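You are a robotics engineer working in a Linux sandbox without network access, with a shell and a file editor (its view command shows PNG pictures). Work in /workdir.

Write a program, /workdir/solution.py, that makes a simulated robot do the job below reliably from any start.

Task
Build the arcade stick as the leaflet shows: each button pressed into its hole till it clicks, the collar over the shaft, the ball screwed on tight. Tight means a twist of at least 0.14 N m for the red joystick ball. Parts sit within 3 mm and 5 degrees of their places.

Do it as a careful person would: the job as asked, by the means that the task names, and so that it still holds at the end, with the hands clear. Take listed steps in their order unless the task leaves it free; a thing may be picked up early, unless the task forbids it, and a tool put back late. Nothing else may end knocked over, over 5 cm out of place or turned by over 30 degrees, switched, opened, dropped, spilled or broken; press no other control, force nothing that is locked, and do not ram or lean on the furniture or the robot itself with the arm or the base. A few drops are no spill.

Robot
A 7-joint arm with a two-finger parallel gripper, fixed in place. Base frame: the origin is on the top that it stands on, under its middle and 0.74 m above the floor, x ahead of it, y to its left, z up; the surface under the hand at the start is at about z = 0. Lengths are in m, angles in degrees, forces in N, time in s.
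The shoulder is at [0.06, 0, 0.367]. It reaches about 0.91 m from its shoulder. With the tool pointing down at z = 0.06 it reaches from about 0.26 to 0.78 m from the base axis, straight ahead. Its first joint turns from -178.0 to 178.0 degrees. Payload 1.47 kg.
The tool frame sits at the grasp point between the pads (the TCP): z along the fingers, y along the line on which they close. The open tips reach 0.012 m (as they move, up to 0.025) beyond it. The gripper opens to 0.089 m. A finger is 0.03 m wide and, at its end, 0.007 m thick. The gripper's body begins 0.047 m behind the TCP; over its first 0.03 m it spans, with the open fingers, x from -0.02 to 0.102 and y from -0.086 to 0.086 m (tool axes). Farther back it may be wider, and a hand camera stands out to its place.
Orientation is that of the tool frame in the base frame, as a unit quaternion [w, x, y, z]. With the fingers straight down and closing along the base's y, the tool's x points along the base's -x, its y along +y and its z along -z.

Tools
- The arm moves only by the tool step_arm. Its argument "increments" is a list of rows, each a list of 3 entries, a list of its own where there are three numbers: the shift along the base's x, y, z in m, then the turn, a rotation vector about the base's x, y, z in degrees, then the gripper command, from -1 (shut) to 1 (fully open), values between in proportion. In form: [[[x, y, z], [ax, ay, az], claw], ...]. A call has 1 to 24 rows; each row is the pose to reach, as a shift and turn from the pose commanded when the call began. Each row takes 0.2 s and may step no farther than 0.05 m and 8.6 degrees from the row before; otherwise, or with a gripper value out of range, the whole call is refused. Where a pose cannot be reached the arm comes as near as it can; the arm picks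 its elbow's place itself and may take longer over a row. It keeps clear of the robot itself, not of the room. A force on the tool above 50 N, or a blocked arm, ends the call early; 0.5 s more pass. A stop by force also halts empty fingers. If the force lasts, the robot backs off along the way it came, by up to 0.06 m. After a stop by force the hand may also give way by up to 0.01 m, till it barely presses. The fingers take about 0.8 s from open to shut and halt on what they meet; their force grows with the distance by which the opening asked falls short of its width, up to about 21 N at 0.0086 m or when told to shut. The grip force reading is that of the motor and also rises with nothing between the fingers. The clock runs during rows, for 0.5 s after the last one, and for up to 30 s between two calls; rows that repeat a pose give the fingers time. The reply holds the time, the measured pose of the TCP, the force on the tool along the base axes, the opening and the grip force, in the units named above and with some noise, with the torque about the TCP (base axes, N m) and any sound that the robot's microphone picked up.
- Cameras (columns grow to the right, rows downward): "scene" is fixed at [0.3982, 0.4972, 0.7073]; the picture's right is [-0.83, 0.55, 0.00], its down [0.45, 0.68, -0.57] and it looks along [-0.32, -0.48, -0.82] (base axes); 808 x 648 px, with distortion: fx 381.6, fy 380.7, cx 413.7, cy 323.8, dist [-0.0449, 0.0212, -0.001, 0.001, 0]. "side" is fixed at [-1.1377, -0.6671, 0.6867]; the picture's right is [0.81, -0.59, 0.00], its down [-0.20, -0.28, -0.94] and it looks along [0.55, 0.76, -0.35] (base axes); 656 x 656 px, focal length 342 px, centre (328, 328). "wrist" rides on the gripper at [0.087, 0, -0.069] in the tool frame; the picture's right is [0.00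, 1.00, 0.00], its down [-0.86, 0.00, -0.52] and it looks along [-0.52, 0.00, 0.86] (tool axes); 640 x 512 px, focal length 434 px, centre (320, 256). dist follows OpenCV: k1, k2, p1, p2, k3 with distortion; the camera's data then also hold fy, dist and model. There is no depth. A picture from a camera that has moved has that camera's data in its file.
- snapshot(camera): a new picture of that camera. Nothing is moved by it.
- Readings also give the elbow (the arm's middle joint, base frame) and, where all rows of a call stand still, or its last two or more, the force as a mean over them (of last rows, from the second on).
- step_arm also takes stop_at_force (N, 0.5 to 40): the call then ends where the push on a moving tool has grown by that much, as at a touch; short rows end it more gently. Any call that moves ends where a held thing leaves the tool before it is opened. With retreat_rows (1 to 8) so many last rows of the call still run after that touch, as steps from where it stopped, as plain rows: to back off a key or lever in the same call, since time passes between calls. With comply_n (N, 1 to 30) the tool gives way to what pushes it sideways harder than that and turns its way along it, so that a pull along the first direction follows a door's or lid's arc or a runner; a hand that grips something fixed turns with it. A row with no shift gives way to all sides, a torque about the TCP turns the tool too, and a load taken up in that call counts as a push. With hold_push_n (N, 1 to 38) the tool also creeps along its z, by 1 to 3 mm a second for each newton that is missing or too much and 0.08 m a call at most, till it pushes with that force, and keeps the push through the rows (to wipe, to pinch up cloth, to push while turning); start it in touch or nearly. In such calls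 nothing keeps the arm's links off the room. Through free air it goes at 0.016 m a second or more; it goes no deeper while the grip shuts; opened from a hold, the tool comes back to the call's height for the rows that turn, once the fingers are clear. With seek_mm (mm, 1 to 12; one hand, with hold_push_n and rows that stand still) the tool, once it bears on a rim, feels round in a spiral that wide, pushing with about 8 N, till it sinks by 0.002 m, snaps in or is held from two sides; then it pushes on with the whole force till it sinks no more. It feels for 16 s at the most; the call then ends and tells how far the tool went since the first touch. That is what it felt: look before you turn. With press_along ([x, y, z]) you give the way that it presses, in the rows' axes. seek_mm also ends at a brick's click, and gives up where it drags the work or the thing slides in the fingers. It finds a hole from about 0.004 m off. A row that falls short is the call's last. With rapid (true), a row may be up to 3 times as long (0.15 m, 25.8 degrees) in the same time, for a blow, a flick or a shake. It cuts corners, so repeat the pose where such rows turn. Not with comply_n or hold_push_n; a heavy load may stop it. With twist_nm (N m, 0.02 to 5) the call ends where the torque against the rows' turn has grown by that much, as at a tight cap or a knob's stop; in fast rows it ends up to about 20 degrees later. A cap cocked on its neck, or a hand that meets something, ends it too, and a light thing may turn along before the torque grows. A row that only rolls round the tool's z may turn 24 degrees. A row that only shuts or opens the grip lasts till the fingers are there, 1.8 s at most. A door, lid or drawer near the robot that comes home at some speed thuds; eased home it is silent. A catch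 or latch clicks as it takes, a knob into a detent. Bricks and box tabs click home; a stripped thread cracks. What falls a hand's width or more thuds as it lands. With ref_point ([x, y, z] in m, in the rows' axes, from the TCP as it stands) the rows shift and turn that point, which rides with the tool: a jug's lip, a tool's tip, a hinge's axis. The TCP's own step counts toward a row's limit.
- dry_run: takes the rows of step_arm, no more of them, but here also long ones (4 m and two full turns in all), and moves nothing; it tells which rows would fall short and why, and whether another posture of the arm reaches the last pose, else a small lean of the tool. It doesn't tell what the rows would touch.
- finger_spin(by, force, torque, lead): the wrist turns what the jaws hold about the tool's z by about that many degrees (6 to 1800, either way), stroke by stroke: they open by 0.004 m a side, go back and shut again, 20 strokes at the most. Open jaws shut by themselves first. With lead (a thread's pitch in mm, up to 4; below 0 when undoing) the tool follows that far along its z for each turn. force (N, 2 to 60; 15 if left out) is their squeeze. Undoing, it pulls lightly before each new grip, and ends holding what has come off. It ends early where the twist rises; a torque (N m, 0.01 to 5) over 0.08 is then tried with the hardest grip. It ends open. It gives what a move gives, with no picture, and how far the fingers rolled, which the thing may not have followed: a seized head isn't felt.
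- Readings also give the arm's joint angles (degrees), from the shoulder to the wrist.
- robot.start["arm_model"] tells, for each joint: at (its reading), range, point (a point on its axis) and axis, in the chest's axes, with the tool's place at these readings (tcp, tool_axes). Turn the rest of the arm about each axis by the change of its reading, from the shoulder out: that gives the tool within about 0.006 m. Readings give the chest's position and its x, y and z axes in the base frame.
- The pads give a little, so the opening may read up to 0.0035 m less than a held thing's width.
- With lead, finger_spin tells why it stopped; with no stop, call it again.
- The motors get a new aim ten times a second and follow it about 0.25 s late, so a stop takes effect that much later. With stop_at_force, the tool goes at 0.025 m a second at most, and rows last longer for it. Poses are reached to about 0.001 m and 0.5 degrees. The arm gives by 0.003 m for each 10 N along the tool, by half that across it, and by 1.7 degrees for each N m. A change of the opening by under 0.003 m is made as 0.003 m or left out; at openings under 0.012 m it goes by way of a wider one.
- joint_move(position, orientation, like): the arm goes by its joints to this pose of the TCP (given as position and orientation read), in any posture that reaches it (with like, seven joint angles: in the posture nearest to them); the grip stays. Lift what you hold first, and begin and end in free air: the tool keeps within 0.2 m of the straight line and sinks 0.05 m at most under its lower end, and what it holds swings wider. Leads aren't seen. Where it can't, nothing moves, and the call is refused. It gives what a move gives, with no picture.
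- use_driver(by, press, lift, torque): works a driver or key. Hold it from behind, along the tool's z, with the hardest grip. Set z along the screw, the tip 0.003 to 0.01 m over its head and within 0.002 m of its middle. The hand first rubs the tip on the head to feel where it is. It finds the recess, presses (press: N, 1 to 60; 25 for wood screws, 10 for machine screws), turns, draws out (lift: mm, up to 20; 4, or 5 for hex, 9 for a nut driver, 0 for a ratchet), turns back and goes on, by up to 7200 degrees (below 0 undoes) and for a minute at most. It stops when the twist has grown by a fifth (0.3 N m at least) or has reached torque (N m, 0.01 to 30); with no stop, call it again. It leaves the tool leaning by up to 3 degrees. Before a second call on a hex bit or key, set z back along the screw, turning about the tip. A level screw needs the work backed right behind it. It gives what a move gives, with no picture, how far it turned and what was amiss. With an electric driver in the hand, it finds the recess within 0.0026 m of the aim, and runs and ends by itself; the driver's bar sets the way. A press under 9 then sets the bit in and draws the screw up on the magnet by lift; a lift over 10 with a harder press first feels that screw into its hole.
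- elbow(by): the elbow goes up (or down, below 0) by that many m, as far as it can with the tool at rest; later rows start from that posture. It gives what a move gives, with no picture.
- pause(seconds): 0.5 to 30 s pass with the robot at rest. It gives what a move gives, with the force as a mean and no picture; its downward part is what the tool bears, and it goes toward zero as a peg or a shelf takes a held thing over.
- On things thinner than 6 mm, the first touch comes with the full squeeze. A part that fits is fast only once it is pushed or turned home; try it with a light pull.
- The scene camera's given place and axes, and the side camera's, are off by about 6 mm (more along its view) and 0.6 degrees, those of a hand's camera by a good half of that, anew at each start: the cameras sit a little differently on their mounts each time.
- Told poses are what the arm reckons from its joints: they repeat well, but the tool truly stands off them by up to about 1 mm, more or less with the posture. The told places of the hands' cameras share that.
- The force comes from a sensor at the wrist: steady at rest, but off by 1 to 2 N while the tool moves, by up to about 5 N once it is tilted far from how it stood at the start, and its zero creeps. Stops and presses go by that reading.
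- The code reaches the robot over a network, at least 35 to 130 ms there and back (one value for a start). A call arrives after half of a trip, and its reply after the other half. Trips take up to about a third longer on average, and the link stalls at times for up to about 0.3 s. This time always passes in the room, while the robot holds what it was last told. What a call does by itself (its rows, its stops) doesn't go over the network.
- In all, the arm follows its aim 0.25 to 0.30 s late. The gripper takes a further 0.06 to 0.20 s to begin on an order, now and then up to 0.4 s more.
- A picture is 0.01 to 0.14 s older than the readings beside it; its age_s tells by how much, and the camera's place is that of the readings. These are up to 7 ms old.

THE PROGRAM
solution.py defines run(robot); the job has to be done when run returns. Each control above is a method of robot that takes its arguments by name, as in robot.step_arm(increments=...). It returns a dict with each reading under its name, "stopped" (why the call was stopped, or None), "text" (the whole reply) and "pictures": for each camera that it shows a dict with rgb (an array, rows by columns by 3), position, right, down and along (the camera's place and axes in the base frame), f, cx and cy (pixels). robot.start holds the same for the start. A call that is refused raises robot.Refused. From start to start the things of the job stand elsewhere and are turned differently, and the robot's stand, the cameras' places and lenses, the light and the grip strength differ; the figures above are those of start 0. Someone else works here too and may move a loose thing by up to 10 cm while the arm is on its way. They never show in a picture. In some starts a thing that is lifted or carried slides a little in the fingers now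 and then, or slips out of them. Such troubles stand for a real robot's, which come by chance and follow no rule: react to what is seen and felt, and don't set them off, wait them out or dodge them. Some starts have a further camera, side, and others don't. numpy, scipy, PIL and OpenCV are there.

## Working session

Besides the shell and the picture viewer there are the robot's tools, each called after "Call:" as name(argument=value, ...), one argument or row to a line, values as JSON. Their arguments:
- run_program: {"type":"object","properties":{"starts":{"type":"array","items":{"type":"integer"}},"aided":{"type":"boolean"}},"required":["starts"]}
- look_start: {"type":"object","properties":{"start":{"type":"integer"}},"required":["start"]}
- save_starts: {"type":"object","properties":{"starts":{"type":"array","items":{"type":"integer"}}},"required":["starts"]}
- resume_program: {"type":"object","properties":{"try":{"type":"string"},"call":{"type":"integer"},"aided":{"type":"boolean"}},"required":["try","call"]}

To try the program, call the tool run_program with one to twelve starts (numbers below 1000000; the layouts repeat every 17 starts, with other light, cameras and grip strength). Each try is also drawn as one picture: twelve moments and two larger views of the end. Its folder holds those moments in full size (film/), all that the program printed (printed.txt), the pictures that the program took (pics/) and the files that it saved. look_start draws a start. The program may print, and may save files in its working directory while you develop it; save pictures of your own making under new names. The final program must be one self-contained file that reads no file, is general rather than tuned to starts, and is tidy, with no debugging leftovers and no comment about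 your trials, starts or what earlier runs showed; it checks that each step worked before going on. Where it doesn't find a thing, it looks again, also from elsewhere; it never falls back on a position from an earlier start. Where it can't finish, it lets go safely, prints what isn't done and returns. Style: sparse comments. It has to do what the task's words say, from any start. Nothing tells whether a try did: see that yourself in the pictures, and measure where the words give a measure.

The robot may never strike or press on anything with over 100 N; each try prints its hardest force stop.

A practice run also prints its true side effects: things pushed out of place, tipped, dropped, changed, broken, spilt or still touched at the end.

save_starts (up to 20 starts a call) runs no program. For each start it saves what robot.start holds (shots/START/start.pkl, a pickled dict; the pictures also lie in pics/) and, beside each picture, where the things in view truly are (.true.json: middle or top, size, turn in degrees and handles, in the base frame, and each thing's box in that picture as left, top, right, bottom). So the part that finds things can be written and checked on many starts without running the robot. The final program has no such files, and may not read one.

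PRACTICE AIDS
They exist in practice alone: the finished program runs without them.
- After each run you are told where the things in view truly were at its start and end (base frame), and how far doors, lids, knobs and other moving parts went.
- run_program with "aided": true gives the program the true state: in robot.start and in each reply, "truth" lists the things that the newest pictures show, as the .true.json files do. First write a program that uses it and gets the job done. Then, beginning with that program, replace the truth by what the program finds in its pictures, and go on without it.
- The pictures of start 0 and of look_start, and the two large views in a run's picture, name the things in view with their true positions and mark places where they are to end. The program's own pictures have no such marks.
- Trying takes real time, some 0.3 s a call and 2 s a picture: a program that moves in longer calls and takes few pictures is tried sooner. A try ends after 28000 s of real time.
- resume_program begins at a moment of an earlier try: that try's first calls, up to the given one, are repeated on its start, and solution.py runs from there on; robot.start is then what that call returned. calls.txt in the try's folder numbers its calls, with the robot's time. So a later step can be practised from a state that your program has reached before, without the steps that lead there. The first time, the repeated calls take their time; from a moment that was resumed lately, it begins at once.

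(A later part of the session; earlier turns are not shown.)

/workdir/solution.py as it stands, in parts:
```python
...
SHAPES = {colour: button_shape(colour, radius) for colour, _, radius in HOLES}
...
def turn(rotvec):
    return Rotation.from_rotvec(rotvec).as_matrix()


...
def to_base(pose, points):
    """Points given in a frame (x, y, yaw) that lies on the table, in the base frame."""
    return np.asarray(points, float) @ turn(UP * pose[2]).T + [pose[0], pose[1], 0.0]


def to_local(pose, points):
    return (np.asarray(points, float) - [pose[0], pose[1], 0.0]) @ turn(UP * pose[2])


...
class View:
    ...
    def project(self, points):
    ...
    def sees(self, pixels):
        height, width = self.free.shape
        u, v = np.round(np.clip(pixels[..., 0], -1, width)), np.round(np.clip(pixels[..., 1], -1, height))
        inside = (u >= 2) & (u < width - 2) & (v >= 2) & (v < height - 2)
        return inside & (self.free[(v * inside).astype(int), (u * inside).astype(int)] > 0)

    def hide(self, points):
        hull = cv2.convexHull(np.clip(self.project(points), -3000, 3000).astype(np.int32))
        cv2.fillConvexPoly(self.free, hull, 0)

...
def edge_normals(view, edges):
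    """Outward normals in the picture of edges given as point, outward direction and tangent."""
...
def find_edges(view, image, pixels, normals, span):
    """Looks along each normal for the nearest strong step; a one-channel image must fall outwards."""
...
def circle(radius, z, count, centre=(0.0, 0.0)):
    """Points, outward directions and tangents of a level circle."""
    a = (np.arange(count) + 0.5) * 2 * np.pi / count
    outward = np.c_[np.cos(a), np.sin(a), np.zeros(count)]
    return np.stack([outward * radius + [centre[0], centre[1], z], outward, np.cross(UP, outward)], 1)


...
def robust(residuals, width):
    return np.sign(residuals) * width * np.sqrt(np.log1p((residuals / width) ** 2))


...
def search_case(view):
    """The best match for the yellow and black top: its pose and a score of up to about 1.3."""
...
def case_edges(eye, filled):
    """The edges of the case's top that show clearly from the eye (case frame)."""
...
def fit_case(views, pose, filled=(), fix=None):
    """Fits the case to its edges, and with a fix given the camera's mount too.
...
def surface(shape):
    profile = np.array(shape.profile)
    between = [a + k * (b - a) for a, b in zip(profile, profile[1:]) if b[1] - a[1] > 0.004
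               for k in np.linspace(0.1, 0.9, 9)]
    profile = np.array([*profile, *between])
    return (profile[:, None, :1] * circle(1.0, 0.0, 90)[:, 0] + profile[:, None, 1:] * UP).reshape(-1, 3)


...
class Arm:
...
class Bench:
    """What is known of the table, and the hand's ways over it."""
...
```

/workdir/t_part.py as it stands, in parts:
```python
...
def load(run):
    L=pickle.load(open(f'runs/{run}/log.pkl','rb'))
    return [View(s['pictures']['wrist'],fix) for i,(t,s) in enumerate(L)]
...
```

View /workdir/v/b1.jpg

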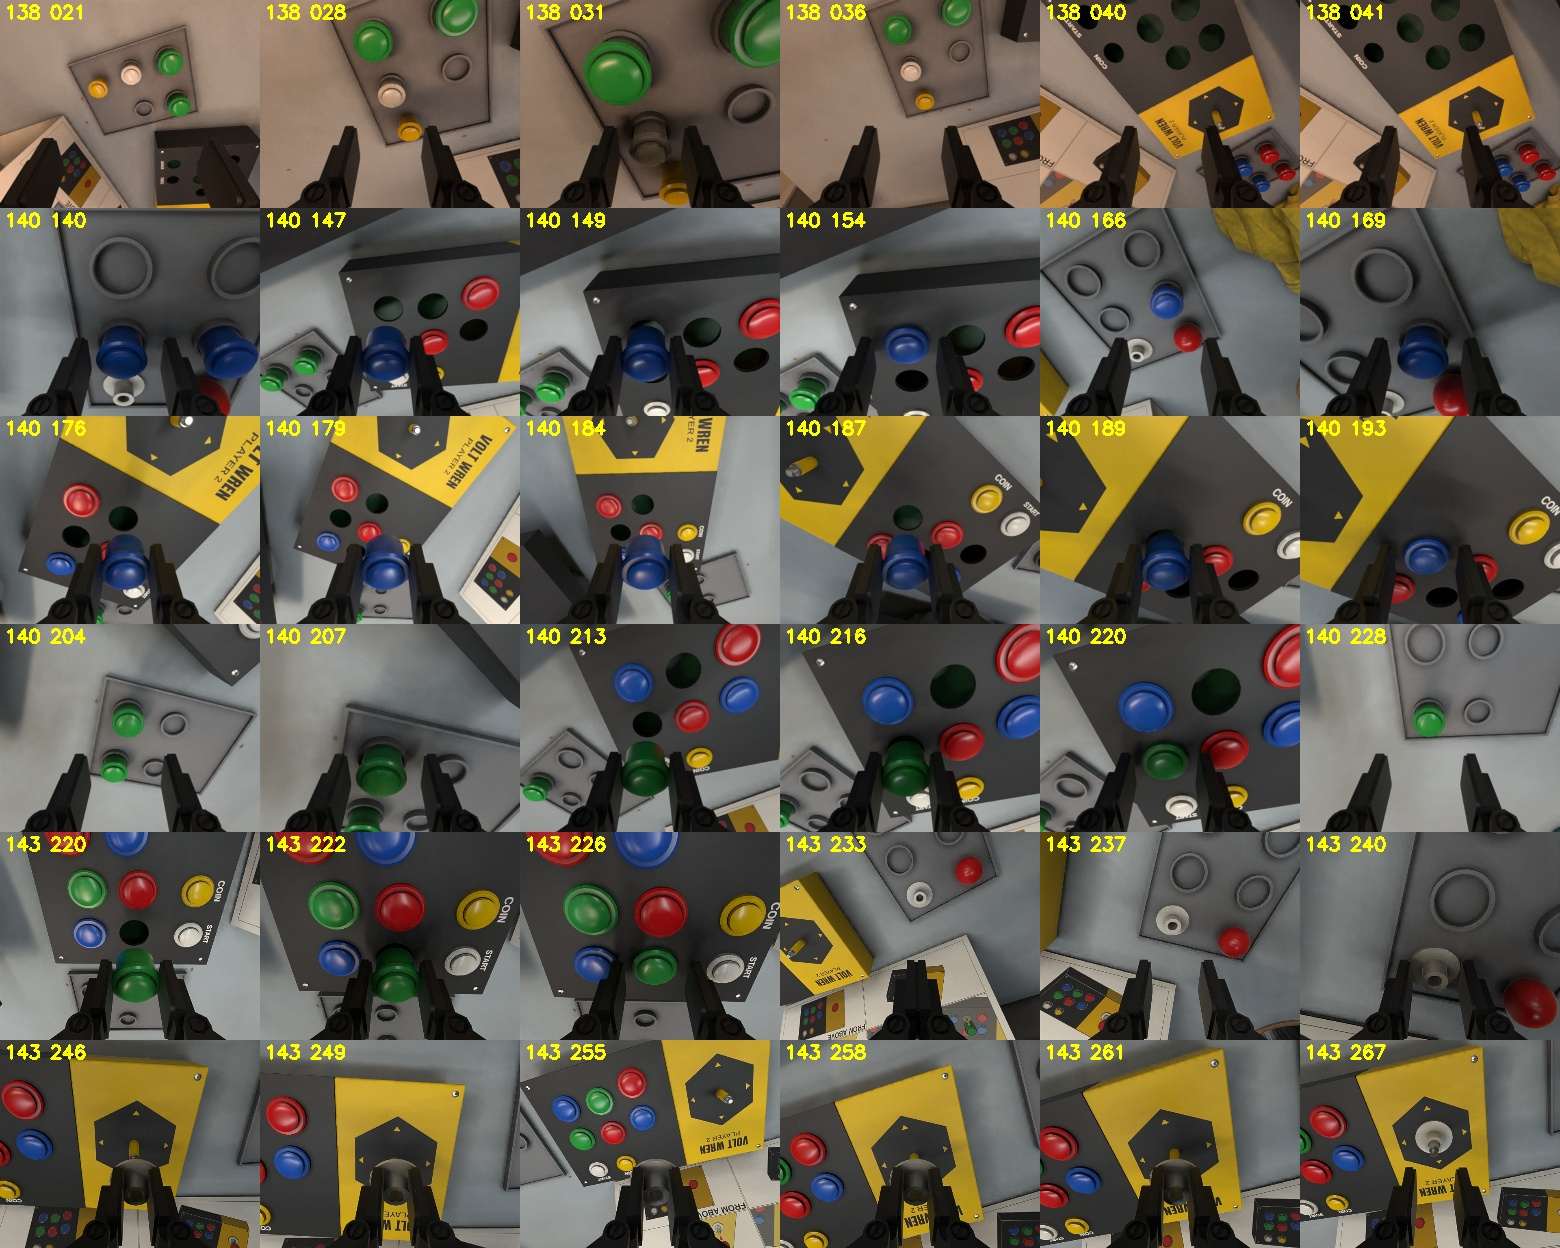

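View /workdir/v/b2.jpg

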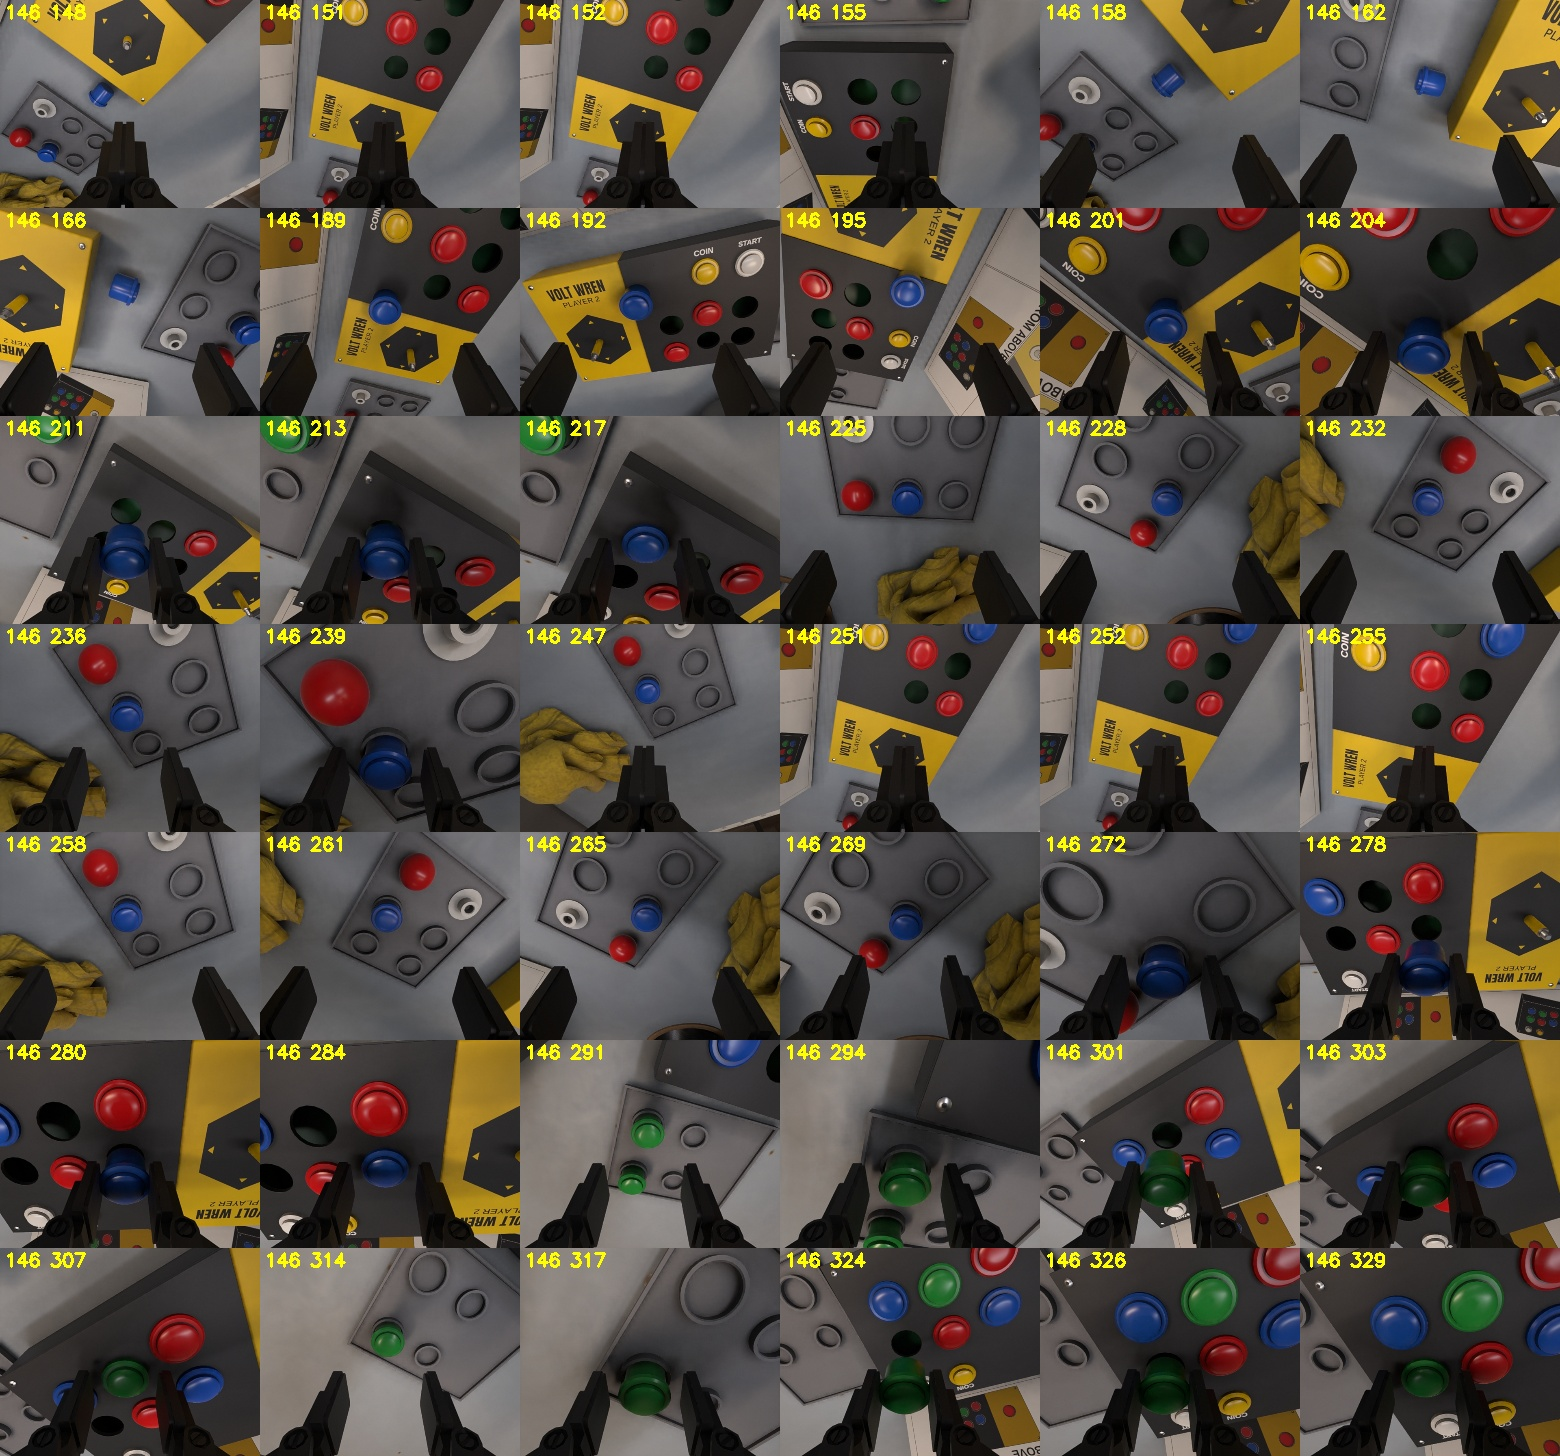

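```bash
cd /workdir && cat lib.py | head -60; sed -n '205,225p' runs/028_start143/calls.txt | tr '\n' ';'; echo; cat runs/028_start140/pics/176_wrist.json
```

```text
exec(open('/workdir/dev.py').read())
class Run:
    def __init__(s,name):
        s.dir='/workdir/runs/'+name; s.M=pickle.load(open(s.dir+'/meta.pkl','rb'))
        s.files=[f for f in sorted(glob.glob(s.dir+'/pics/*.png'),key=lambda f:int(f.split('/')[-1].split('_')[0])) if not f.split('/')[-1].startswith('000')]
        if len(s.files)!=len(s.M):
            sums={int(cv2.imread(f).sum()):f for f in s.files}; s.files=[sums.get(m['sum']) for m in s.M]
    def pic(s,i): return dict(s.M[i]['pic'],rgb=cv2.imread(s.files[i])[:,:,::-1])
    def bench(s,i):
        st=s.M[i]['state']
        b=bench_for(s.pic(i),st['case'],st['leaflet'],st['fix'],st['width'],st['seated'],st['fitted'],st['position'],st['axes'])
        b.arm.stance=np.r_[st['position'],0,0,0]
        b.held=None if st['held'] is None else Part(*st['held'])
        return b
    def truth(s,i,n): return [t for t in s.M[i]['truth'] if n in t['name']]
def label(im,t):
    im=np.ascontiguousarray(im); cv2.putText(im,str(t),(5,20),0,0.6,(0,255,255),2); return im
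def bgr(v,g=0.8): return (255*(v.rgb/255)**g).astype(np.uint8)[:,:,::-1].copy()
def draw_case(v,pose,filled=()):
    im=bgr(v); e=case_edges(to_local(pose,v.eye),filled); px=v.project(to_base(pose,e[:,0]))
    for p in px[v.sees(px)]: cv2.circle(im,tuple(int(round(a)) for a in p),1,(255,0,255),-1)
    return im
def show(items,cols=3,scale=1.0):
    R={}; ims=[]
    for n,i in items:
        R.setdefault(n,Run(n)); ims.append(label(cv2.resize(cv2.imread(R[n].files[i]),(int(640*scale),int(512*scale)),interpolation=cv2.INTER_AREA),f'{n[-7:]} #{i}'))
    sheet(ims,cols)
205 282.8 s step_arm;206 285.6 s step_arm;207 285.8 s snapshot;208 287.1 s step_arm;209 288.3 s step_arm;210 289.8 s step_arm;211 290.2 s dry_run;212 293.7 s step_arm;213 293.9 s snapshot;214 296.5 s step_arm;215 296.6 s snapshot;216 299.8 s step_arm;217 303.0 s step_arm;218 305.5 s step_arm;219 305.7 s dry_run;220 308.3 s step_arm;221 308.4 s snapshot;222 308.8 s dry_run;223 311.0 s step_arm;224 311.1 s snapshot;225 313.7 s step_arm;
{"position": [0.2546, 0.291, 0.2017], "right": [0.9707, 0.24, 0.0023], "down": [0.2031, -0.8263, 0.5253], "along": [0.128, -0.5094, -0.8509], "f": 434.4, "cx": 320.0, "cy": 256.0, "age_s": 0.034}
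```

```bash
cd /workdir && cat > inv140.py <<'E'
import numpy as np, cv2, json, sys
import solution as S
np.set_printoptions(precision=4,suppress=True)
def pic(run,n):
    f=f'runs/{run}/pics/{n:03d}_wrist'; d=json.load(open(f+'.json')); d['rgb']=cv2.imread(f+'.png')[...,::-1]; return d
class R:
    def __init__(s,p): s.p=p
    def snapshot(s,camera): return {"pictures":{"wrist":s.p}}
def look(p,fix,width):
    b=S.Bench.__new__(S.Bench); b.robot=R(p); b.fix=fix
    a=S.Arm.__new__(S.Arm); a.width=width; a.stance=np.zeros(6)
    cam=np.array([p['right'],p['down'],p['along']]).T
    loc=np.array([[0,1,0],[-0.856,0,-0.517],[-0.517,0,0.856]]).T
    a.axes=S.Rotation.from_matrix(cam@loc.T).as_matrix(); b.arm=a
    return b.look(),a
def survey(run,pose):
    import glob
    ns=[int(f.split('/')[-1][:3]) for f in sorted(glob.glob(f'runs/{run}/pics/*_wrist.png'))][1:5]
    views=[look(pic(run,n),np.zeros(6),0.089)[0] for n in ns]
    pose,fix,sh=S.fit_case(views[:2],pose,[],np.zeros(6)); pose,fix,sh=S.fit_case(views,pose,[],fix); print(ns,pose,fix,sh); return pose,fix
if __name__=='__main__':
    run='028_start140'; pose,fix=survey(run,np.array([.283,.212,np.radians(-105)]))
    ims=[]
    for n in (176,179,184,187):
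        v,a=look(pic(run,n),fix,0.034); seated=[0,1,2,3,5]
        sh=S.SHAPES['blue']; foot=a.position+a.axes@np.array([0,0,0.016+0.0235])
        v.hide(foot+1.05*S.surface(sh))
        p,_,share=S.fit_case([v],pose,seated); print(n,p,share, S.fit_case([v],S.search_case(v)[0],seated)[2])
        im=(255*(v.rgb/255)**0.7).astype(np.uint8)[...,::-1].copy()
        e=S.case_edges(S.to_local(p,v.eye),seated); px=v.project(S.to_base(p,e[:,0]))
        for q in px[v.sees(px)]: cv2.circle(im,tuple(int(round(x)) for x in q),1,(255,0,255),-1)
        ims.append(im)
    cv2.imwrite('v/i140.jpg',np.vstack([np.hstack(ims[:2]),np.hstack(ims[2:])]))
E
python3 inv140.py
```

```text
[6, 9, 14, 17] [ 0.2826  0.2097 -1.8411] [ 0.0064 -0.0034 -0.0014 -0.003  -0.011   0.0051] 0.7317073170731707
176 [ 0.283   0.2136 -1.8395] 0.504885993485342 0.498371335504886
179 [ 0.2828  0.2126 -1.8397] 0.6350974930362117 0.6350974930362117
184 [ 0.2834  0.212  -1.8415] 0.7212643678160919 0.7241379310344828
187 [ 0.2839  0.2109 -1.8402] 0.8715596330275229 0.8715596330275229
```

View /workdir/v/i140.jpg

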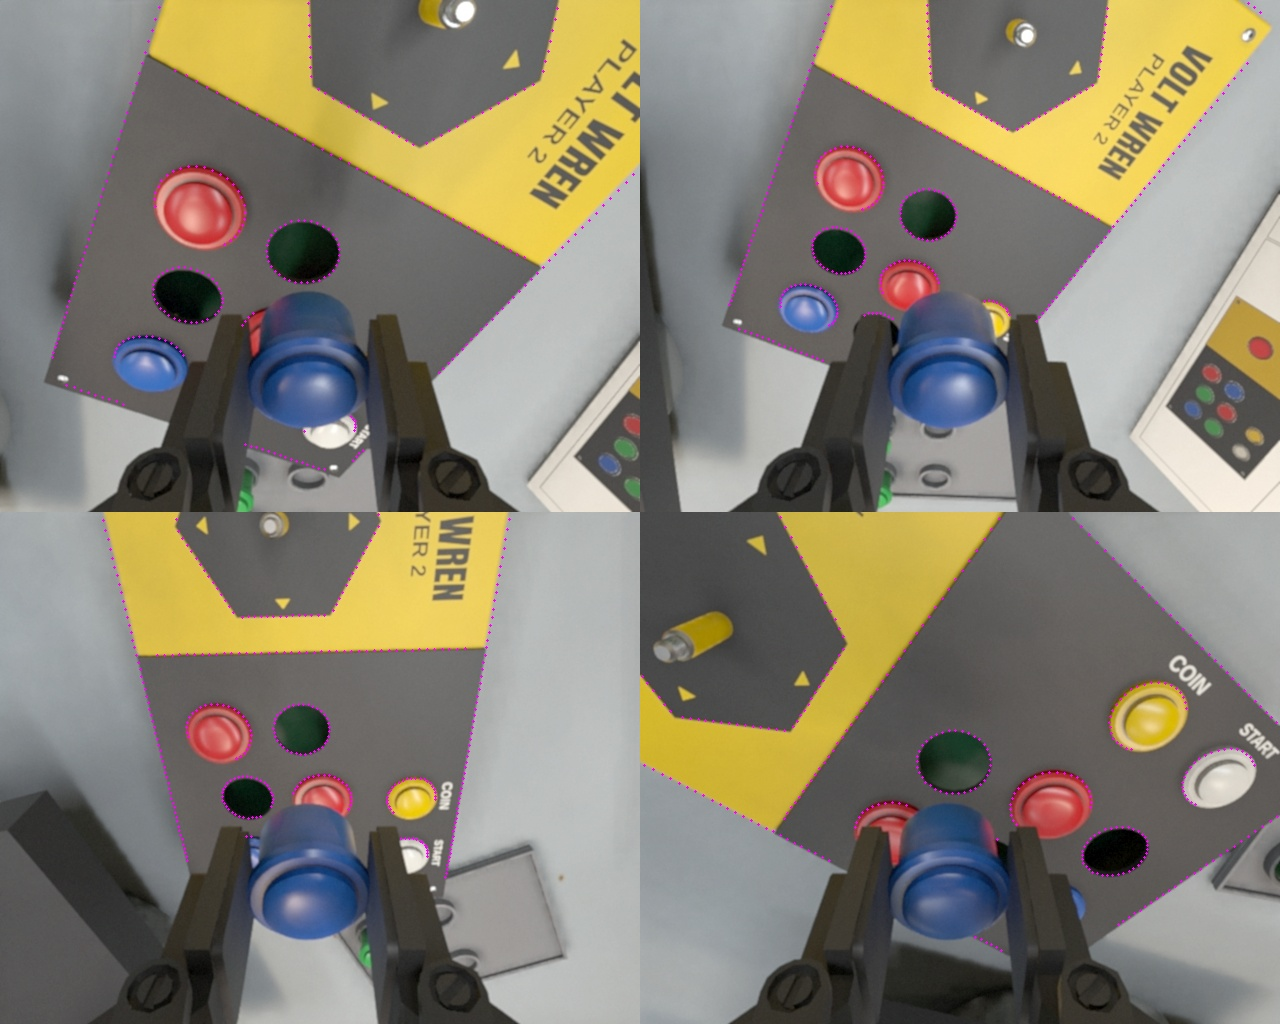

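```bash
cd /workdir && cat runs/018_*/printed.txt runs/020_*/printed.txt runs/027_*/printed.txt runs/028_*/printed.txt | cut -c1-70 | sed 's/^[a-z ]*: //' | sed 's/row [0-9]*/row N/' | sort | uniq -c | sort -rn | head -20; grep -l "out of sight\|case is nowhere" runs/*/printed.txt | tr '\n' ' '
cat > surv.py <<'E'
import glob, numpy as np, sys
from multiprocessing import Pool
import os; os.environ['OMP_NUM_THREADS']='1'
import solution as S
from inv140 import pic, look
def one(run):
    ns=[int(f.split('/')[-1][:3]) for f in sorted(glob.glob(f'runs/{run}/pics/*_wrist.png'))][1:5]
    views=[look(pic(run,n),np.zeros(6),0.089)[0] for n in ns]
    (pose,sc),(o,_)=sorted(map(S.search_case,views[:2]),key=lambda f:-f[1])
    if np.linalg.norm((o-pose)[:2])<0.03: pose[:2]=(pose+o)[:2]/2
    pose,fix,a=S.fit_case(views[:2],pose,[],np.zeros(6)); pose,fix,b=S.fit_case(views,pose,[],fix)
    return run,sc,a,b,pose,fix
if __name__=='__main__':
    runs=[r[5:] for k in ('018','020','027','028') for r in sorted(glob.glob(f'runs/{k}_*'))]
    with Pool(os.cpu_count()) as p: out=p.map(one,runs)
    import pickle; pickle.dump(out,open('surv.pkl','wb'))
    for r in sorted(out,key=lambda r:r[3])[:10]: print(r[0],'%.2f %.2f %.2f'%r[1:4],r[5])
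    print(np.percentile([r[2] for r in out],[0,10,50]),np.percentile([r[3] for r in out],[0,10,50]))
E
time python3 surv.py
```

```text
     48 done
      3 the white part isn't where it was
      3 the thread didn't take
      3 the hand didn't get there (stopped in row N: the held thi
      2 the hand didn't get there (stopped in row N: the held thing le
      2 the hand didn't get there (stopped in row N: the held th
      2 the blue part doesn't go in
      1 the hand didn't get there (stopped in row N: the arm was
      1 the fingers met something
      1 the collar part doesn't go in
      1 the case was out of sight
      1 the blue part didn't come up
      1 real 993 s, cpu 33 s
      1 real 992 s, cpu 47 s
      1 real 990 s, cpu 60 s
      1 real 976 s, cpu 35 s
      1 real 974 s, cpu 33 s
      1 real 970 s, cpu 33 s
      1 real 955 s, cpu 35 s
      1 real 947 s, cpu 36 s
runs/010_start11/printed.txt runs/010_start8/printed.txt runs/011_start5/printed.txt runs/022_start17/printed.txt runs/028_start140/printed.txt 020_start112 1.13 0.91 0.56 [-0.0009  0.0027 -0.0038  0.0085 -0.0002  0.0045]
018_start104 1.07 0.88 0.62 [-0.0013  0.0009 -0.0064 -0.0051 -0.0011 -0.0052]
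027_start127 1.16 0.94 0.66 [-0.0018  0.0033  0.0071  0.0031  0.0018 -0.0032]
027_start125 1.13 0.93 0.68 [ 0.0006 -0.0009  0.0006 -0.0017 -0.0019 -0.0043]
028_start139 1.16 0.89 0.69 [-0.0026  0.0005  0.0041 -0.007  -0.0073  0.0054]
027_start128 1.14 0.95 0.69 [-0.0004 -0.0028 -0.0007 -0.0055  0.0043 -0.0071]
020_start119 1.14 0.96 0.69 [ 0.0009 -0.0018 -0.0011 -0.0031 -0.0003  0.0015]
020_start123 1.20 0.91 0.69 [ 0.0001 -0.001   0.0055 -0.0014  0.0059  0.0022]
020_start116 1.17 0.97 0.70 [ 0.0026  0.0018  0.0076 -0.0045  0.0033  0.0072]
027_start133 1.17 0.91 0.70 [-0.0016 -0.0016  0.0089 -0.0008 -0.0025  0.0087]
[0.8743 0.8915 0.9388] [0.561  0.6869 0.7305]
real	0m54.221s
user	1m30.298s
sys	0m1.561s
```

```bash
cd /workdir && head -40 runs/020_start112/trace.txt | cut -c1-150; cat runs/020_start112/printed.txt | cut -c1-150; ls runs/020_start112/pics/*.png | head -14 | sed 's/.*\///' | tr '\n' ' '
```

```text
>> survey
1 step_ 3  t=1.3 [385.8  48.3 335.9] F [-0.1  0.2  0.4] Tz -0.02 w=88.7 J [76, -51, -51, 139, -38, 81, -135]  
2 snap scene #0
      search_case (array([ 333., -147.]), 222, 0.96)
3 joint 0  t=4.6 [ 359.5 -161.   329.8] F [-0.4  0.6  0.5] Tz -0.01 w=88.7 J [-27, -25, 0, 140, 0, 64, -89]  
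>> approach 0.31
5 step_ 2  t=5.7 [ 332.5 -147.6  310.6] F [0.1 0.4 0.4] Tz -0.01 w=88.7 J [-27, -31, 0, 148, 0, 62, -89]  
      stance [ 333. -147.  310.] [90.  0.  0.] r=0.310 best cost 0.25 room 0.159
6 snap wrist #1
7 joint 0  t=10.0 [ 333.3 -147.5  311.1] F [ 0.  -0.3  0.1] Tz -0.02 w=88.7 J [-28, -31, 0, 148, 0, 62, 89]  
8 snap wrist #2
      search_case (array([ 337., -149.]), 223, 0.65)
      search_case (array([ 339., -149.]), 224, 1.13)
      fit_case (2, array([ 339.3, -148.4]), np.float64(223.51), array([-1.2,  2.2, -3.7,  7.1,  1.9,  1.3]), 0.91)
9 snap scene #3
      search_leaflet (array([ 467.1, -199.4]), 224, 0.72)
>> approach 0.17
11 step_ 7  t=22.8 [391.7 -81.8 169.5] F [0.3 0.1 0. ] Tz -0.02 w=88.7 J [-16, -6, 2, 154, 0, 32, 59]  
      stance [392.7 -81.2 170. ] [-60.   0.   0.] r=0.342 best cost 0.00 room 0.150
12 snap wrist #4
>> approach 0.17
14 step_ 5  t=24.6 [ 301.  -191.   169.7] F [-0.2  0.3  0.2] Tz -0.01 w=88.7 J [-30, -13, -9, 161, -3, 32, 62]  
      stance [ 301.4 -189.9  170. ] [-60.   0.   0.] r=0.307 best cost 0.00 room 0.089
15 snap wrist #5
      fit_case (4, array([ 339.2, -148.4]), np.float64(223.3), array([-0.8,  2.7, -3.8,  8.5, -0.3,  4.5]), 0.56)
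>> approach 0.31
17 step_ 5  t=27.2 [ 338.5 -150.   310. ] F [-0.3  0.   0.3] Tz -0.01 w=88.7 J [-29, -29, 1, 147, 0, 62, 89]  
      stance [ 339. -149.  310.] [-90.   0.   0.] r=0.316 best cost 0.25 room 0.165
18 snap wrist #6
19 joint 0  t=31.6 [ 339.3 -148.9  310.1] F [-0.4  0.3 -0.2] Tz -0.01 w=88.7 J [-25, -29, -2, 147, -1, 62, -88]  
20 snap wrist #7
      search_case (array([ 339., -149.]), 224, 1.15)
      search_case (array([ 339., -147.]), 223, 0.68)
      fit_case (2, array([ 339.2, -148.3]), np.float64(223.53), array([-1.4,  2.6, -3.7,  8.3,  2.7,  1.4]), 0.92)
21 snap scene #8
      search_leaflet (array([ 467.1, -199.3]), 224, 0.72)
>> approach 0.17
23 step_ 6  t=44.2 [392.  -81.4 170.1] F [0.  0.5 0.4] Tz -0.02 w=88.7 J [-21, -7, 7, 154, 1, 32, -61]  
      stance [392.6 -81.1 170. ] [60.  0.  0.] r=0.342 best cost 0.00 room 0.146
24 snap wrist #9
done
real 992 s, cpu 47 s
000_scene.png 000_side.png 000_wrist.png 002_scene.png 006_wrist.png 009_wrist.png 010_scene.png 014_wrist.png 017_wrist.png 021_wrist.png 023_wrist.png 024_scene.png 028_wrist.png 031_wrist.png 
```

```bash
cd /workdir && cat > surv2.py <<'E'
import os; os.environ['OMP_NUM_THREADS']='1'
import glob, numpy as np, pickle
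from multiprocessing import Pool
import solution as S
from inv140 import pic, look
from scipy.optimize import least_squares
np.set_printoptions(precision=2,suppress=True,linewidth=200)
def per_view(view,pose,dof):
    """extra camera offsets needed for this view alone"""
    model=S.case_edges(S.to_local(pose,view.eye),[]); eye0,ax0=view.eye.copy(),view.axes.copy()
    x=np.zeros(6); sp=np.array([0.001]*3+[0.003 if dof==6 else 1e-7]*3) if dof else np.full(6,1e-8)
    def setx(x): view.eye=eye0+x[:3]; view.axes=S.turn(x[3:])@ax0
    for span in (4,3,2):
        setx(x); e=model@S.turn(S.UP*pose[2]).T; e[:,0]+=[pose[0],pose[1],0]
        n=S.edge_normals(view,e); t,s,seen=S.find_edges(view,view.rgb,view.project(e[:,0]),n,span); g=seen&(s>4)
        def m(x): setx(x); return np.sum((view.project(e[g,0])-t[g])*n[g],1)
        x=least_squares(lambda x:np.r_[S.robust(m(x),span/4),x/sp],x,x_scale=sp,max_nfev=8).x
    lim=max(0.9,0.00035*view.focal[0]/(view.eye[2]-S.PANEL)); sh=np.sum(abs(m(x))<lim)/seen.sum(); setx(np.zeros(6))
    return sh,x,g.sum()/seen.sum()
def one(r):
    run,sc,a,b,pose,fix=r
    ns=[int(f.split('/')[-1][:3]) for f in sorted(glob.glob(f'runs/{run}/pics/*_wrist.png'))][1:5]
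    views=[look(pic(run,n),fix,0.089)[0] for n in ns]
    return run,[[per_view(v,pose,d) for v in views] for d in (0,3,6)]
if __name__=='__main__':
    out=sorted(pickle.load(open('surv.pkl','rb')),key=lambda r:r[3])
    with Pool(os.cpu_count()) as p: res=p.map(one,out[:6]+out[20:24]+out[-2:])
    for run,r in res:
        print(run,'good',np.array([a[2] for a in r[0]]),*[np.array([a[0] for a in k]) for k in r],'shift',*[1e3*a[1][:3] for a in r[1]])
E
python3 surv2.py
```

```text
020_start112 good [1.   1.   0.99 1.  ] [0.92 0.99 0.56 0.9 ] [0.92 1.   0.68 0.9 ] [0.95 1.   0.8  0.91] shift [-0.09 -0.05 -0.23] [-0.03  0.03  0.03] [-0.24 -0.56  0.18] [ 0.11  0.18 -0.25]
018_start104 good [0.98 1.   1.   1.  ] [0.88 0.98 0.66 0.88] [0.88 0.94 0.85 0.89] [0.89 0.93 0.89 0.89] shift [ 0.03 -0.1  -0.2 ] [ 0.15 -0.15  0.77] [0.27 0.05 0.7 ] [-0.04 -0.08 -0.04]
027_start127 good [1.   1.   0.99 1.  ] [0.9  0.92 0.67 0.96] [0.94 0.96 0.78 0.96] [0.95 0.99 0.8  0.96] shift [-0.02  0.16  0.61] [ 0.13 -0.08  0.31] [ 0.05  0.43 -0.09] [-0.06 -0.04 -0.07]
027_start125 good [1.   1.   1.   0.99] [0.95 0.99 0.68 0.87] [0.94 1.   0.72 0.87] [0.94 0.99 0.87 0.9 ] shift [ 0.06 -0.03 -0.09] [ 0.09 -0.11  0.39] [-0.02  0.23  0.08] [-0.04 -0.   -0.09]
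028_start139 good [1. 1. 1. 1.] [0.89 0.99 0.69 0.87] [0.89 0.97 0.77 0.87] [0.9  0.97 0.88 0.91] shift [ 0.09 -0.05 -0.27] [ 0.26 -0.08  0.85] [0.21 0.41 0.66] [-0.07 -0.03 -0.15]
027_start128 good [1. 1. 1. 1.] [0.95 1.   0.69 0.85] [0.96 0.98 0.74 0.88] [0.96 0.99 0.85 0.88] shift [ 0.03 -0.08 -0.26] [ 0.17 -0.03  0.55] [0.23 0.17 0.51] [-0.05  0.01 -0.14]
028_start136 good [0.99 1.   1.   1.  ] [0.95 1.   0.72 0.87] [0.95 1.   0.74 0.89] [0.94 1.   0.88 0.91] shift [ 0.02 -0.14 -0.33] [ 0.05 -0.16  0.51] [0.27 0.14 0.32] [-0.09  0.02 -0.18]
028_start144 good [1. 1. 1. 1.] [0.95 0.89 0.72 0.96] [0.97 0.9  0.78 0.96] [0.98 0.99 0.8  0.96] shift [-0.02  0.11  0.28] [ 0.08 -0.04  0.15] [0.16 0.13 0.26] [-0.08  0.01 -0.14]
028_start143 good [1.   1.   0.98 1.  ] [0.95 0.95 0.73 0.93] [0.95 1.   0.69 0.97] [0.95 1.   0.82 0.97] shift [0.03 0.22 0.56] [ 0.06 -0.11  0.49] [0.15 0.05 0.32] [-0.05  0.06 -0.24]
018_start110 good [1.   1.   0.99 1.  ] [0.96 0.99 0.74 0.91] [0.96 1.   0.76 0.91] [0.97 0.99 0.86 0.94] shift [0.01 0.04 0.08] [ 0.2  -0.09  0.54] [-0.12 -0.04 -0.16] [-0.04  0.02 -0.07]
020_start113 good [1. 1. 1. 1.] [0.99 0.93 0.87 0.99] [0.97 0.96 0.87 0.98] [0.98 0.96 0.87 0.99] shift [-0.02  0.09 -0.29] [ 0.06 -0.01  0.22] [-0.05 -0.   -0.07] [0.06 0.01 0.1 ]
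028_start147 good [1. 1. 1. 1.] [0.95 0.97 0.89 0.93] [0.99 0.97 0.87 0.94] [1.   0.97 0.87 0.96] shift [-0.02 -0.13  0.41] [ 0.02 -0.02 -0.02] [0.23 0.02 0.12] [-0.18  0.03 -0.24]
```

```bash
cd /workdir && cat > surv3.py <<'E'
import glob, numpy as np, pickle, cv2
import solution as S
from inv140 import pic, look
out={r[0]:r for r in pickle.load(open('surv.pkl','rb'))}
ims=[]
for run in ('020_start112','027_start127','027_start125','028_start143'):
    _,sc,a,b,pose,fix=out[run]
    ns=[int(f.split('/')[-1][:3]) for f in sorted(glob.glob(f'runs/{run}/pics/*_wrist.png'))][1:5]
    view=look(pic(run,ns[2]),fix,0.089)[0]
    model=S.case_edges(S.to_local(pose,view.eye),[]); e=model@S.turn(S.UP*pose[2]).T; e[:,0]+=[pose[0],pose[1],0]
    n=S.edge_normals(view,e); px=view.project(e[:,0]); t,s,seen=S.find_edges(view,view.rgb,px,n,3)
    m=np.sum((t-px)*n,1)
    im=(255*(view.rgb/255)**0.7).astype(np.uint8)[...,::-1].copy()
    for p,nn,mm,ss in zip(px,n,m,seen):
        if ss: cv2.line(im,tuple(np.round(p).astype(int).tolist()),tuple(np.round(p+8*mm*nn).astype(int).tolist()),(0,200,0) if abs(mm)<0.9 else (255,0,255),1)
    ims.append(im)
cv2.imwrite('v/s3.png',np.vstack([np.hstack(ims[:2]),np.hstack(ims[2:])]))
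E
python3 surv3.py
```

```text
(no output)
```

View /workdir/v/s3.png

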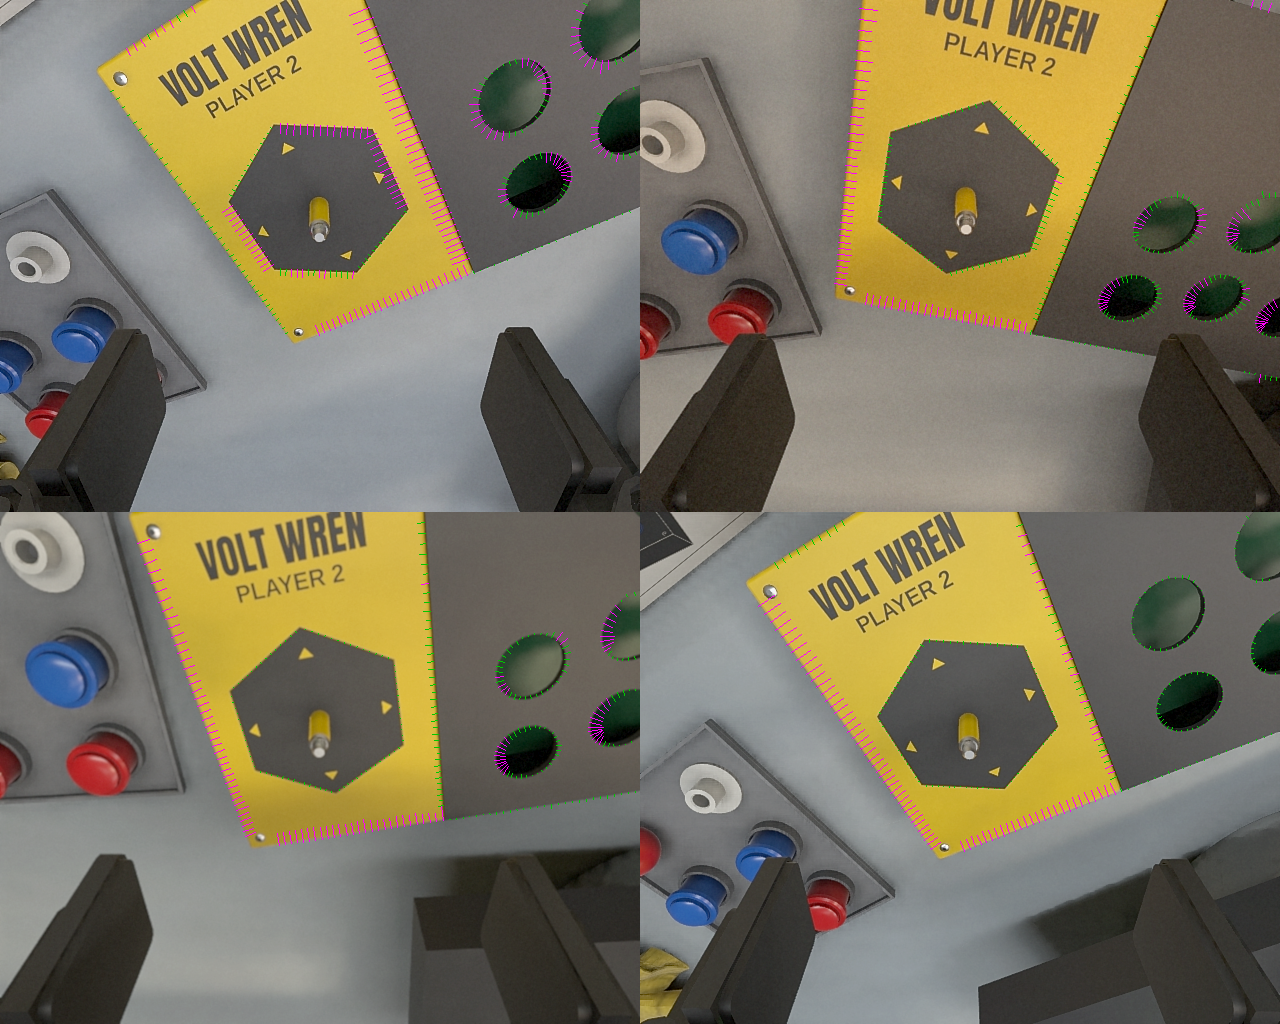

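```bash
cd /workdir && cat > surv4.py <<'E'
import os; os.environ['OMP_NUM_THREADS']='1'
import glob, numpy as np, pickle, cv2
from multiprocessing import Pool
import solution as S
from inv140 import pic, look
from scipy.optimize import least_squares
def groups(m):
    p=m[:,0]; g=np.full(len(p),'',object)
    for i,(c,pl,r) in enumerate(S.HOLES): g[abs(np.linalg.norm(p[:,:2]-pl,axis=1)-r)<1e-5]='hole'
    g[(np.linalg.norm(p[:,:2]-S.SHAFT,axis=1)<0.045)]='hex'
    g[(abs(p[:,0]-S.YELLOW_END)<1e-6)&(abs(p[:,1])<0.084)]='split'
    lv=np.where(p[:,2]<0.01,'low','top')
    for i in range(len(p)):
        if abs(abs(p[i,0])-0.14)<1e-6: g[i]=('x-' if p[i,0]<0 else 'x+')+lv[i]
        elif abs(abs(p[i,1])-0.085)<1e-6: g[i]=('y-' if p[i,1]<0 else 'y+')+('Y' if p[i,0]<S.YELLOW_END else 'B')+lv[i]
    return g
def one(r):
    run,sc,a,b,pose,fix=r
    ns=[int(f.split('/')[-1][:3]) for f in sorted(glob.glob(f'runs/{run}/pics/*_wrist.png'))][1:5]
    rows=[]
    for k,n in enumerate(ns):
        view=look(pic(run,n),fix,0.089)[0]
        eye=S.to_local(pose,view.eye); model=S.case_edges(eye,[]); G=groups(model)
        use=np.array([g in('hole','hex','split') or g.endswith('Btop') or g=='x+top' for g in G])
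        eye0,ax0=view.eye.copy(),view.axes.copy(); x=np.zeros(6); sp=np.array([0.0006]*3+[0.001]*3)
        def setx(x): view.eye=eye0+x[:3]; view.axes=S.turn(x[3:])@ax0
        e=model@S.turn(S.UP*pose[2]).T; e[:,0]+=[pose[0],pose[1],0]
        for span in (4,3,3):
            setx(x); nn=S.edge_normals(view,e); t,s,seen=S.find_edges(view,view.rgb,view.project(e[:,0]),nn,span); g=seen&(s>4)
            def m(x): setx(x); return np.sum((t-view.project(e[:,0]))*nn,1)
            x=least_squares(lambda x:np.r_[S.robust(m(x)[g&use],span/4),x/sp],x,x_scale=sp,max_nfev=8).x
        res=m(x); per=np.sum((view.project(e[:,0]+1e-3*e[:,1])-view.project(e[:,0]))*nn,1)
        for name in set(G):
            q=g&(G==name)
            if q.sum()>8:
                mm=res[q]/per[q]
                if name[0] in 'xy':
                    i='xy'.index(name[0]); sg=np.sign(model[q,0,i][0]); mm=mm*np.sign(model[q,1,i][0])*sg
                    tan=(sg*(model[q,0,i][0]-eye[i]))/(eye[2]-model[q,0,2][0])
                else: tan=0
                rows.append((name,k,np.median(mm),tan))
    return rows
if __name__=='__main__':
    out=pickle.load(open('surv.pkl','rb'))
    with Pool(os.cpu_count()) as p: rows=sum(p.map(one,out),[])
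    for name in sorted({r[0] for r in rows}):
        for ks in ((0,1),(2,3)):
            a=np.array([r[2:] for r in rows if r[0]==name and r[1] in ks])
            if len(a)>3: print(name,ks,len(a),'outward mm %.2f sd %.2f'%(np.median(a[:,0]),a[:,0].std()),'tan %.2f..%.2f'%(a[:,1].min(),a[:,1].max()), np.polyfit(a[:,1],a[:,0],1).round(2) if name[0] in 'xy' else '')
E
python3 surv4.py
```

```text
hex (0, 1) 96 outward mm -0.15 sd 0.13 tan 0.00..0.00 
hex (2, 3) 86 outward mm -0.07 sd 0.12 tan 0.00..0.00 
hole (0, 1) 96 outward mm -0.15 sd 0.11 tan 0.00..0.00 
hole (2, 3) 96 outward mm -0.13 sd 0.08 tan 0.00..0.00 
split (0, 1) 96 outward mm -0.27 sd 0.17 tan 0.00..0.00 
split (2, 3) 96 outward mm -0.28 sd 0.30 tan 0.00..0.00 
x+top (0, 1) 62 outward mm -0.05 sd 0.10 tan 0.14..0.74 [-0.31  0.14]
x+top (2, 3) 62 outward mm 0.00 sd 0.05 tan 0.00..1.69 [-0.02  0.  ]
x-low (2, 3) 16 outward mm 0.03 sd 0.07 tan -0.18..-0.04 [0.46 0.07]
x-top (0, 1) 65 outward mm -0.93 sd 0.20 tan 0.18..0.76 [-0.1  -0.85]
x-top (2, 3) 57 outward mm -0.92 sd 0.26 tan 0.19..1.50 [-0.24 -0.75]
y+Blow (2, 3) 15 outward mm -0.02 sd 0.05 tan -0.12..-0.00 [0.5  0.02]
y+Btop (0, 1) 89 outward mm 0.02 sd 0.07 tan 0.01..0.57 [-0.22  0.07]
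y+Btop (2, 3) 49 outward mm 0.02 sd 0.04 tan 0.02..0.82 [0.02 0.02]
y+Ylow (2, 3) 10 outward mm -0.31 sd 0.35 tan -0.12..-0.00 [-4.3 -0.5]
y+Ytop (0, 1) 94 outward mm -0.56 sd 0.24 tan 0.01..0.57 [-1.25 -0.24]
y+Ytop (2, 3) 40 outward mm -0.45 sd 0.31 tan 0.01..0.82 [-1.   -0.14]
y-Blow (0, 1) 4 outward mm 0.11 sd 0.17 tan -0.05..-0.00 [5.08 0.24]
y-Btop (0, 1) 92 outward mm -0.04 sd 0.08 tan 0.01..0.55 [-0.25  0.04]
y-Btop (2, 3) 96 outward mm -0.05 sd 0.06 tan 0.10..1.01 [-0.13  0.05]
y-Ytop (0, 1) 60 outward mm -0.73 sd 0.13 tan 0.16..0.55 [-0.91 -0.42]
y-Ytop (2, 3) 80 outward mm -1.03 sd 0.29 tan 0.10..1.01 [-1.05 -0.19]
```

```bash
cd /workdir && cat > surv5.py <<'E'
import os; os.environ['OMP_NUM_THREADS']='1'
import glob, numpy as np, pickle, cv2
from multiprocessing import Pool
import solution as S
from inv140 import pic, look
from surv4 import groups
np.set_printoptions(precision=2,suppress=True,linewidth=200)
NAMES='dzY insetx insety dzHex hexR hexdx hexdy splitdx splitdz(black side) splitdx2 splitdz2(yellow side) holeR'.replace('(black side)','B').replace('(yellow side)','Y').split()
def one(r):
    run,sc,a,b,pose,fix=r
    ns=[int(f.split('/')[-1][:3]) for f in sorted(glob.glob(f'runs/{run}/pics/*_wrist.png'))][1:5]
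    rows=[]
    for k,n in enumerate(ns):
        view=look(pic(run,n),fix,0.089)[0]
        eye=S.to_local(pose,view.eye); model=S.case_edges(eye,[]); G=groups(model); p=model[:,0]
        R=S.turn(S.UP*pose[2]); e=model@R.T; e[:,0]+=[pose[0],pose[1],0]
        nn=S.edge_normals(view,e); px=view.project(e[:,0]); t,s,seen=S.find_edges(view,view.rgb,px,nn,4); g=seen&(s>6)
        res=np.sum((t-px)*nn,1)
        def J(d): return np.sum((view.project(e[:,0]+1e-3*d@R.T)-px)*nn,1)
        is_=lambda *a:np.isin(G,a)[:,None]*1.0
        X,Y,Z=np.eye(3); out=model[:,1]; ys=eye[0]<S.YELLOW_END
        D=[is_('x-top','y+Ytop','y-Ytop')*Z,is_('x-top')*X,is_('y-Ytop')*Y-is_('y+Ytop')*Y,is_('hex')*Z,is_('hex')*out,is_('hex')*X,is_('hex')*Y,
           is_('split')*X*(not ys),is_('split')*Z*(not ys),is_('split')*X*ys,is_('split')*Z*ys,is_('hole')*out]
        N=[np.tile(a,(len(p),1)) for a in np.eye(3)]+[np.cross(a,p-eye) for a in np.eye(3)]
        rows.append((k,res[g],np.array([J(d) for d in D]).T[g],np.array([J(d) for d in N]).T[g],G[g]))
    return rows
if __name__=='__main__':
    out=pickle.load(open('surv.pkl','rb'))
    with Pool(os.cpu_count()) as p: rows=sum(p.map(one,out),[])
    for ks in ((0,1),(2,3),(0,1,2,3)):
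        V=[r for r in rows if r[0] in ks]; W=[np.ones(len(r[1])) for r in V]; prior=np.diag(0.3**2/np.array([.7]*3+[2]*3)**2)
        for it in range(8):
            A=np.eye(12)*1e-3;b=np.zeros(12);K=[]
            for (k,r,D,N,G),w in zip(V,W):
                Hi=np.linalg.inv(N.T@(w[:,None]*N)+prior*30); C=D.T@(w[:,None]*N)
                A+=D.T@(w[:,None]*D)-C@Hi@C.T; b+=D.T@(w*r)-C@Hi@(N.T@(w*r)); K.append(Hi)
            th=np.linalg.solve(A,b); E=[]
            for i,((k,r,D,N,G),w) in enumerate(zip(V,W)):
                e=r-D@th; e=e-N@(K[i]@(N.T@(w*e))); W[i]=1/(1+(e/0.5)**2); E.append(e)
        print(ks,dict(zip(NAMES,th.round(2).tolist())),'median |res| px %.2f'%np.median(abs(np.concatenate(E))))
E
python3 surv5.py
```

```text
(0, 1) {'dzY': -0.85, 'insetx': 0.29, 'insety': 0.33, 'dzHex': 0.49, 'hexR': -0.25, 'hexdx': -0.08, 'hexdy': 0.04, 'splitdx': -0.52, 'splitdzB': -1.03, 'splitdx2': -0.6, 'splitdz2Y': -0.39, 'holeR': -0.11} median |res| px 0.13
(2, 3) {'dzY': -0.67, 'insetx': 0.35, 'insety': 0.35, 'dzHex': 0.42, 'hexR': -0.13, 'hexdx': -0.11, 'hexdy': -0.01, 'splitdx': -0.36, 'splitdzB': -0.54, 'splitdx2': -0.46, 'splitdz2Y': -0.49, 'holeR': -0.11} median |res| px 0.13
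(0, 1, 2, 3) {'dzY': -0.67, 'insetx': 0.36, 'insety': 0.36, 'dzHex': 0.44, 'hexR': -0.17, 'hexdx': -0.11, 'hexdy': 0.01, 'splitdx': -0.39, 'splitdzB': -0.57, 'splitdx2': -0.53, 'splitdz2Y': -0.38, 'holeR': -0.11} median |res| px 0.13
```

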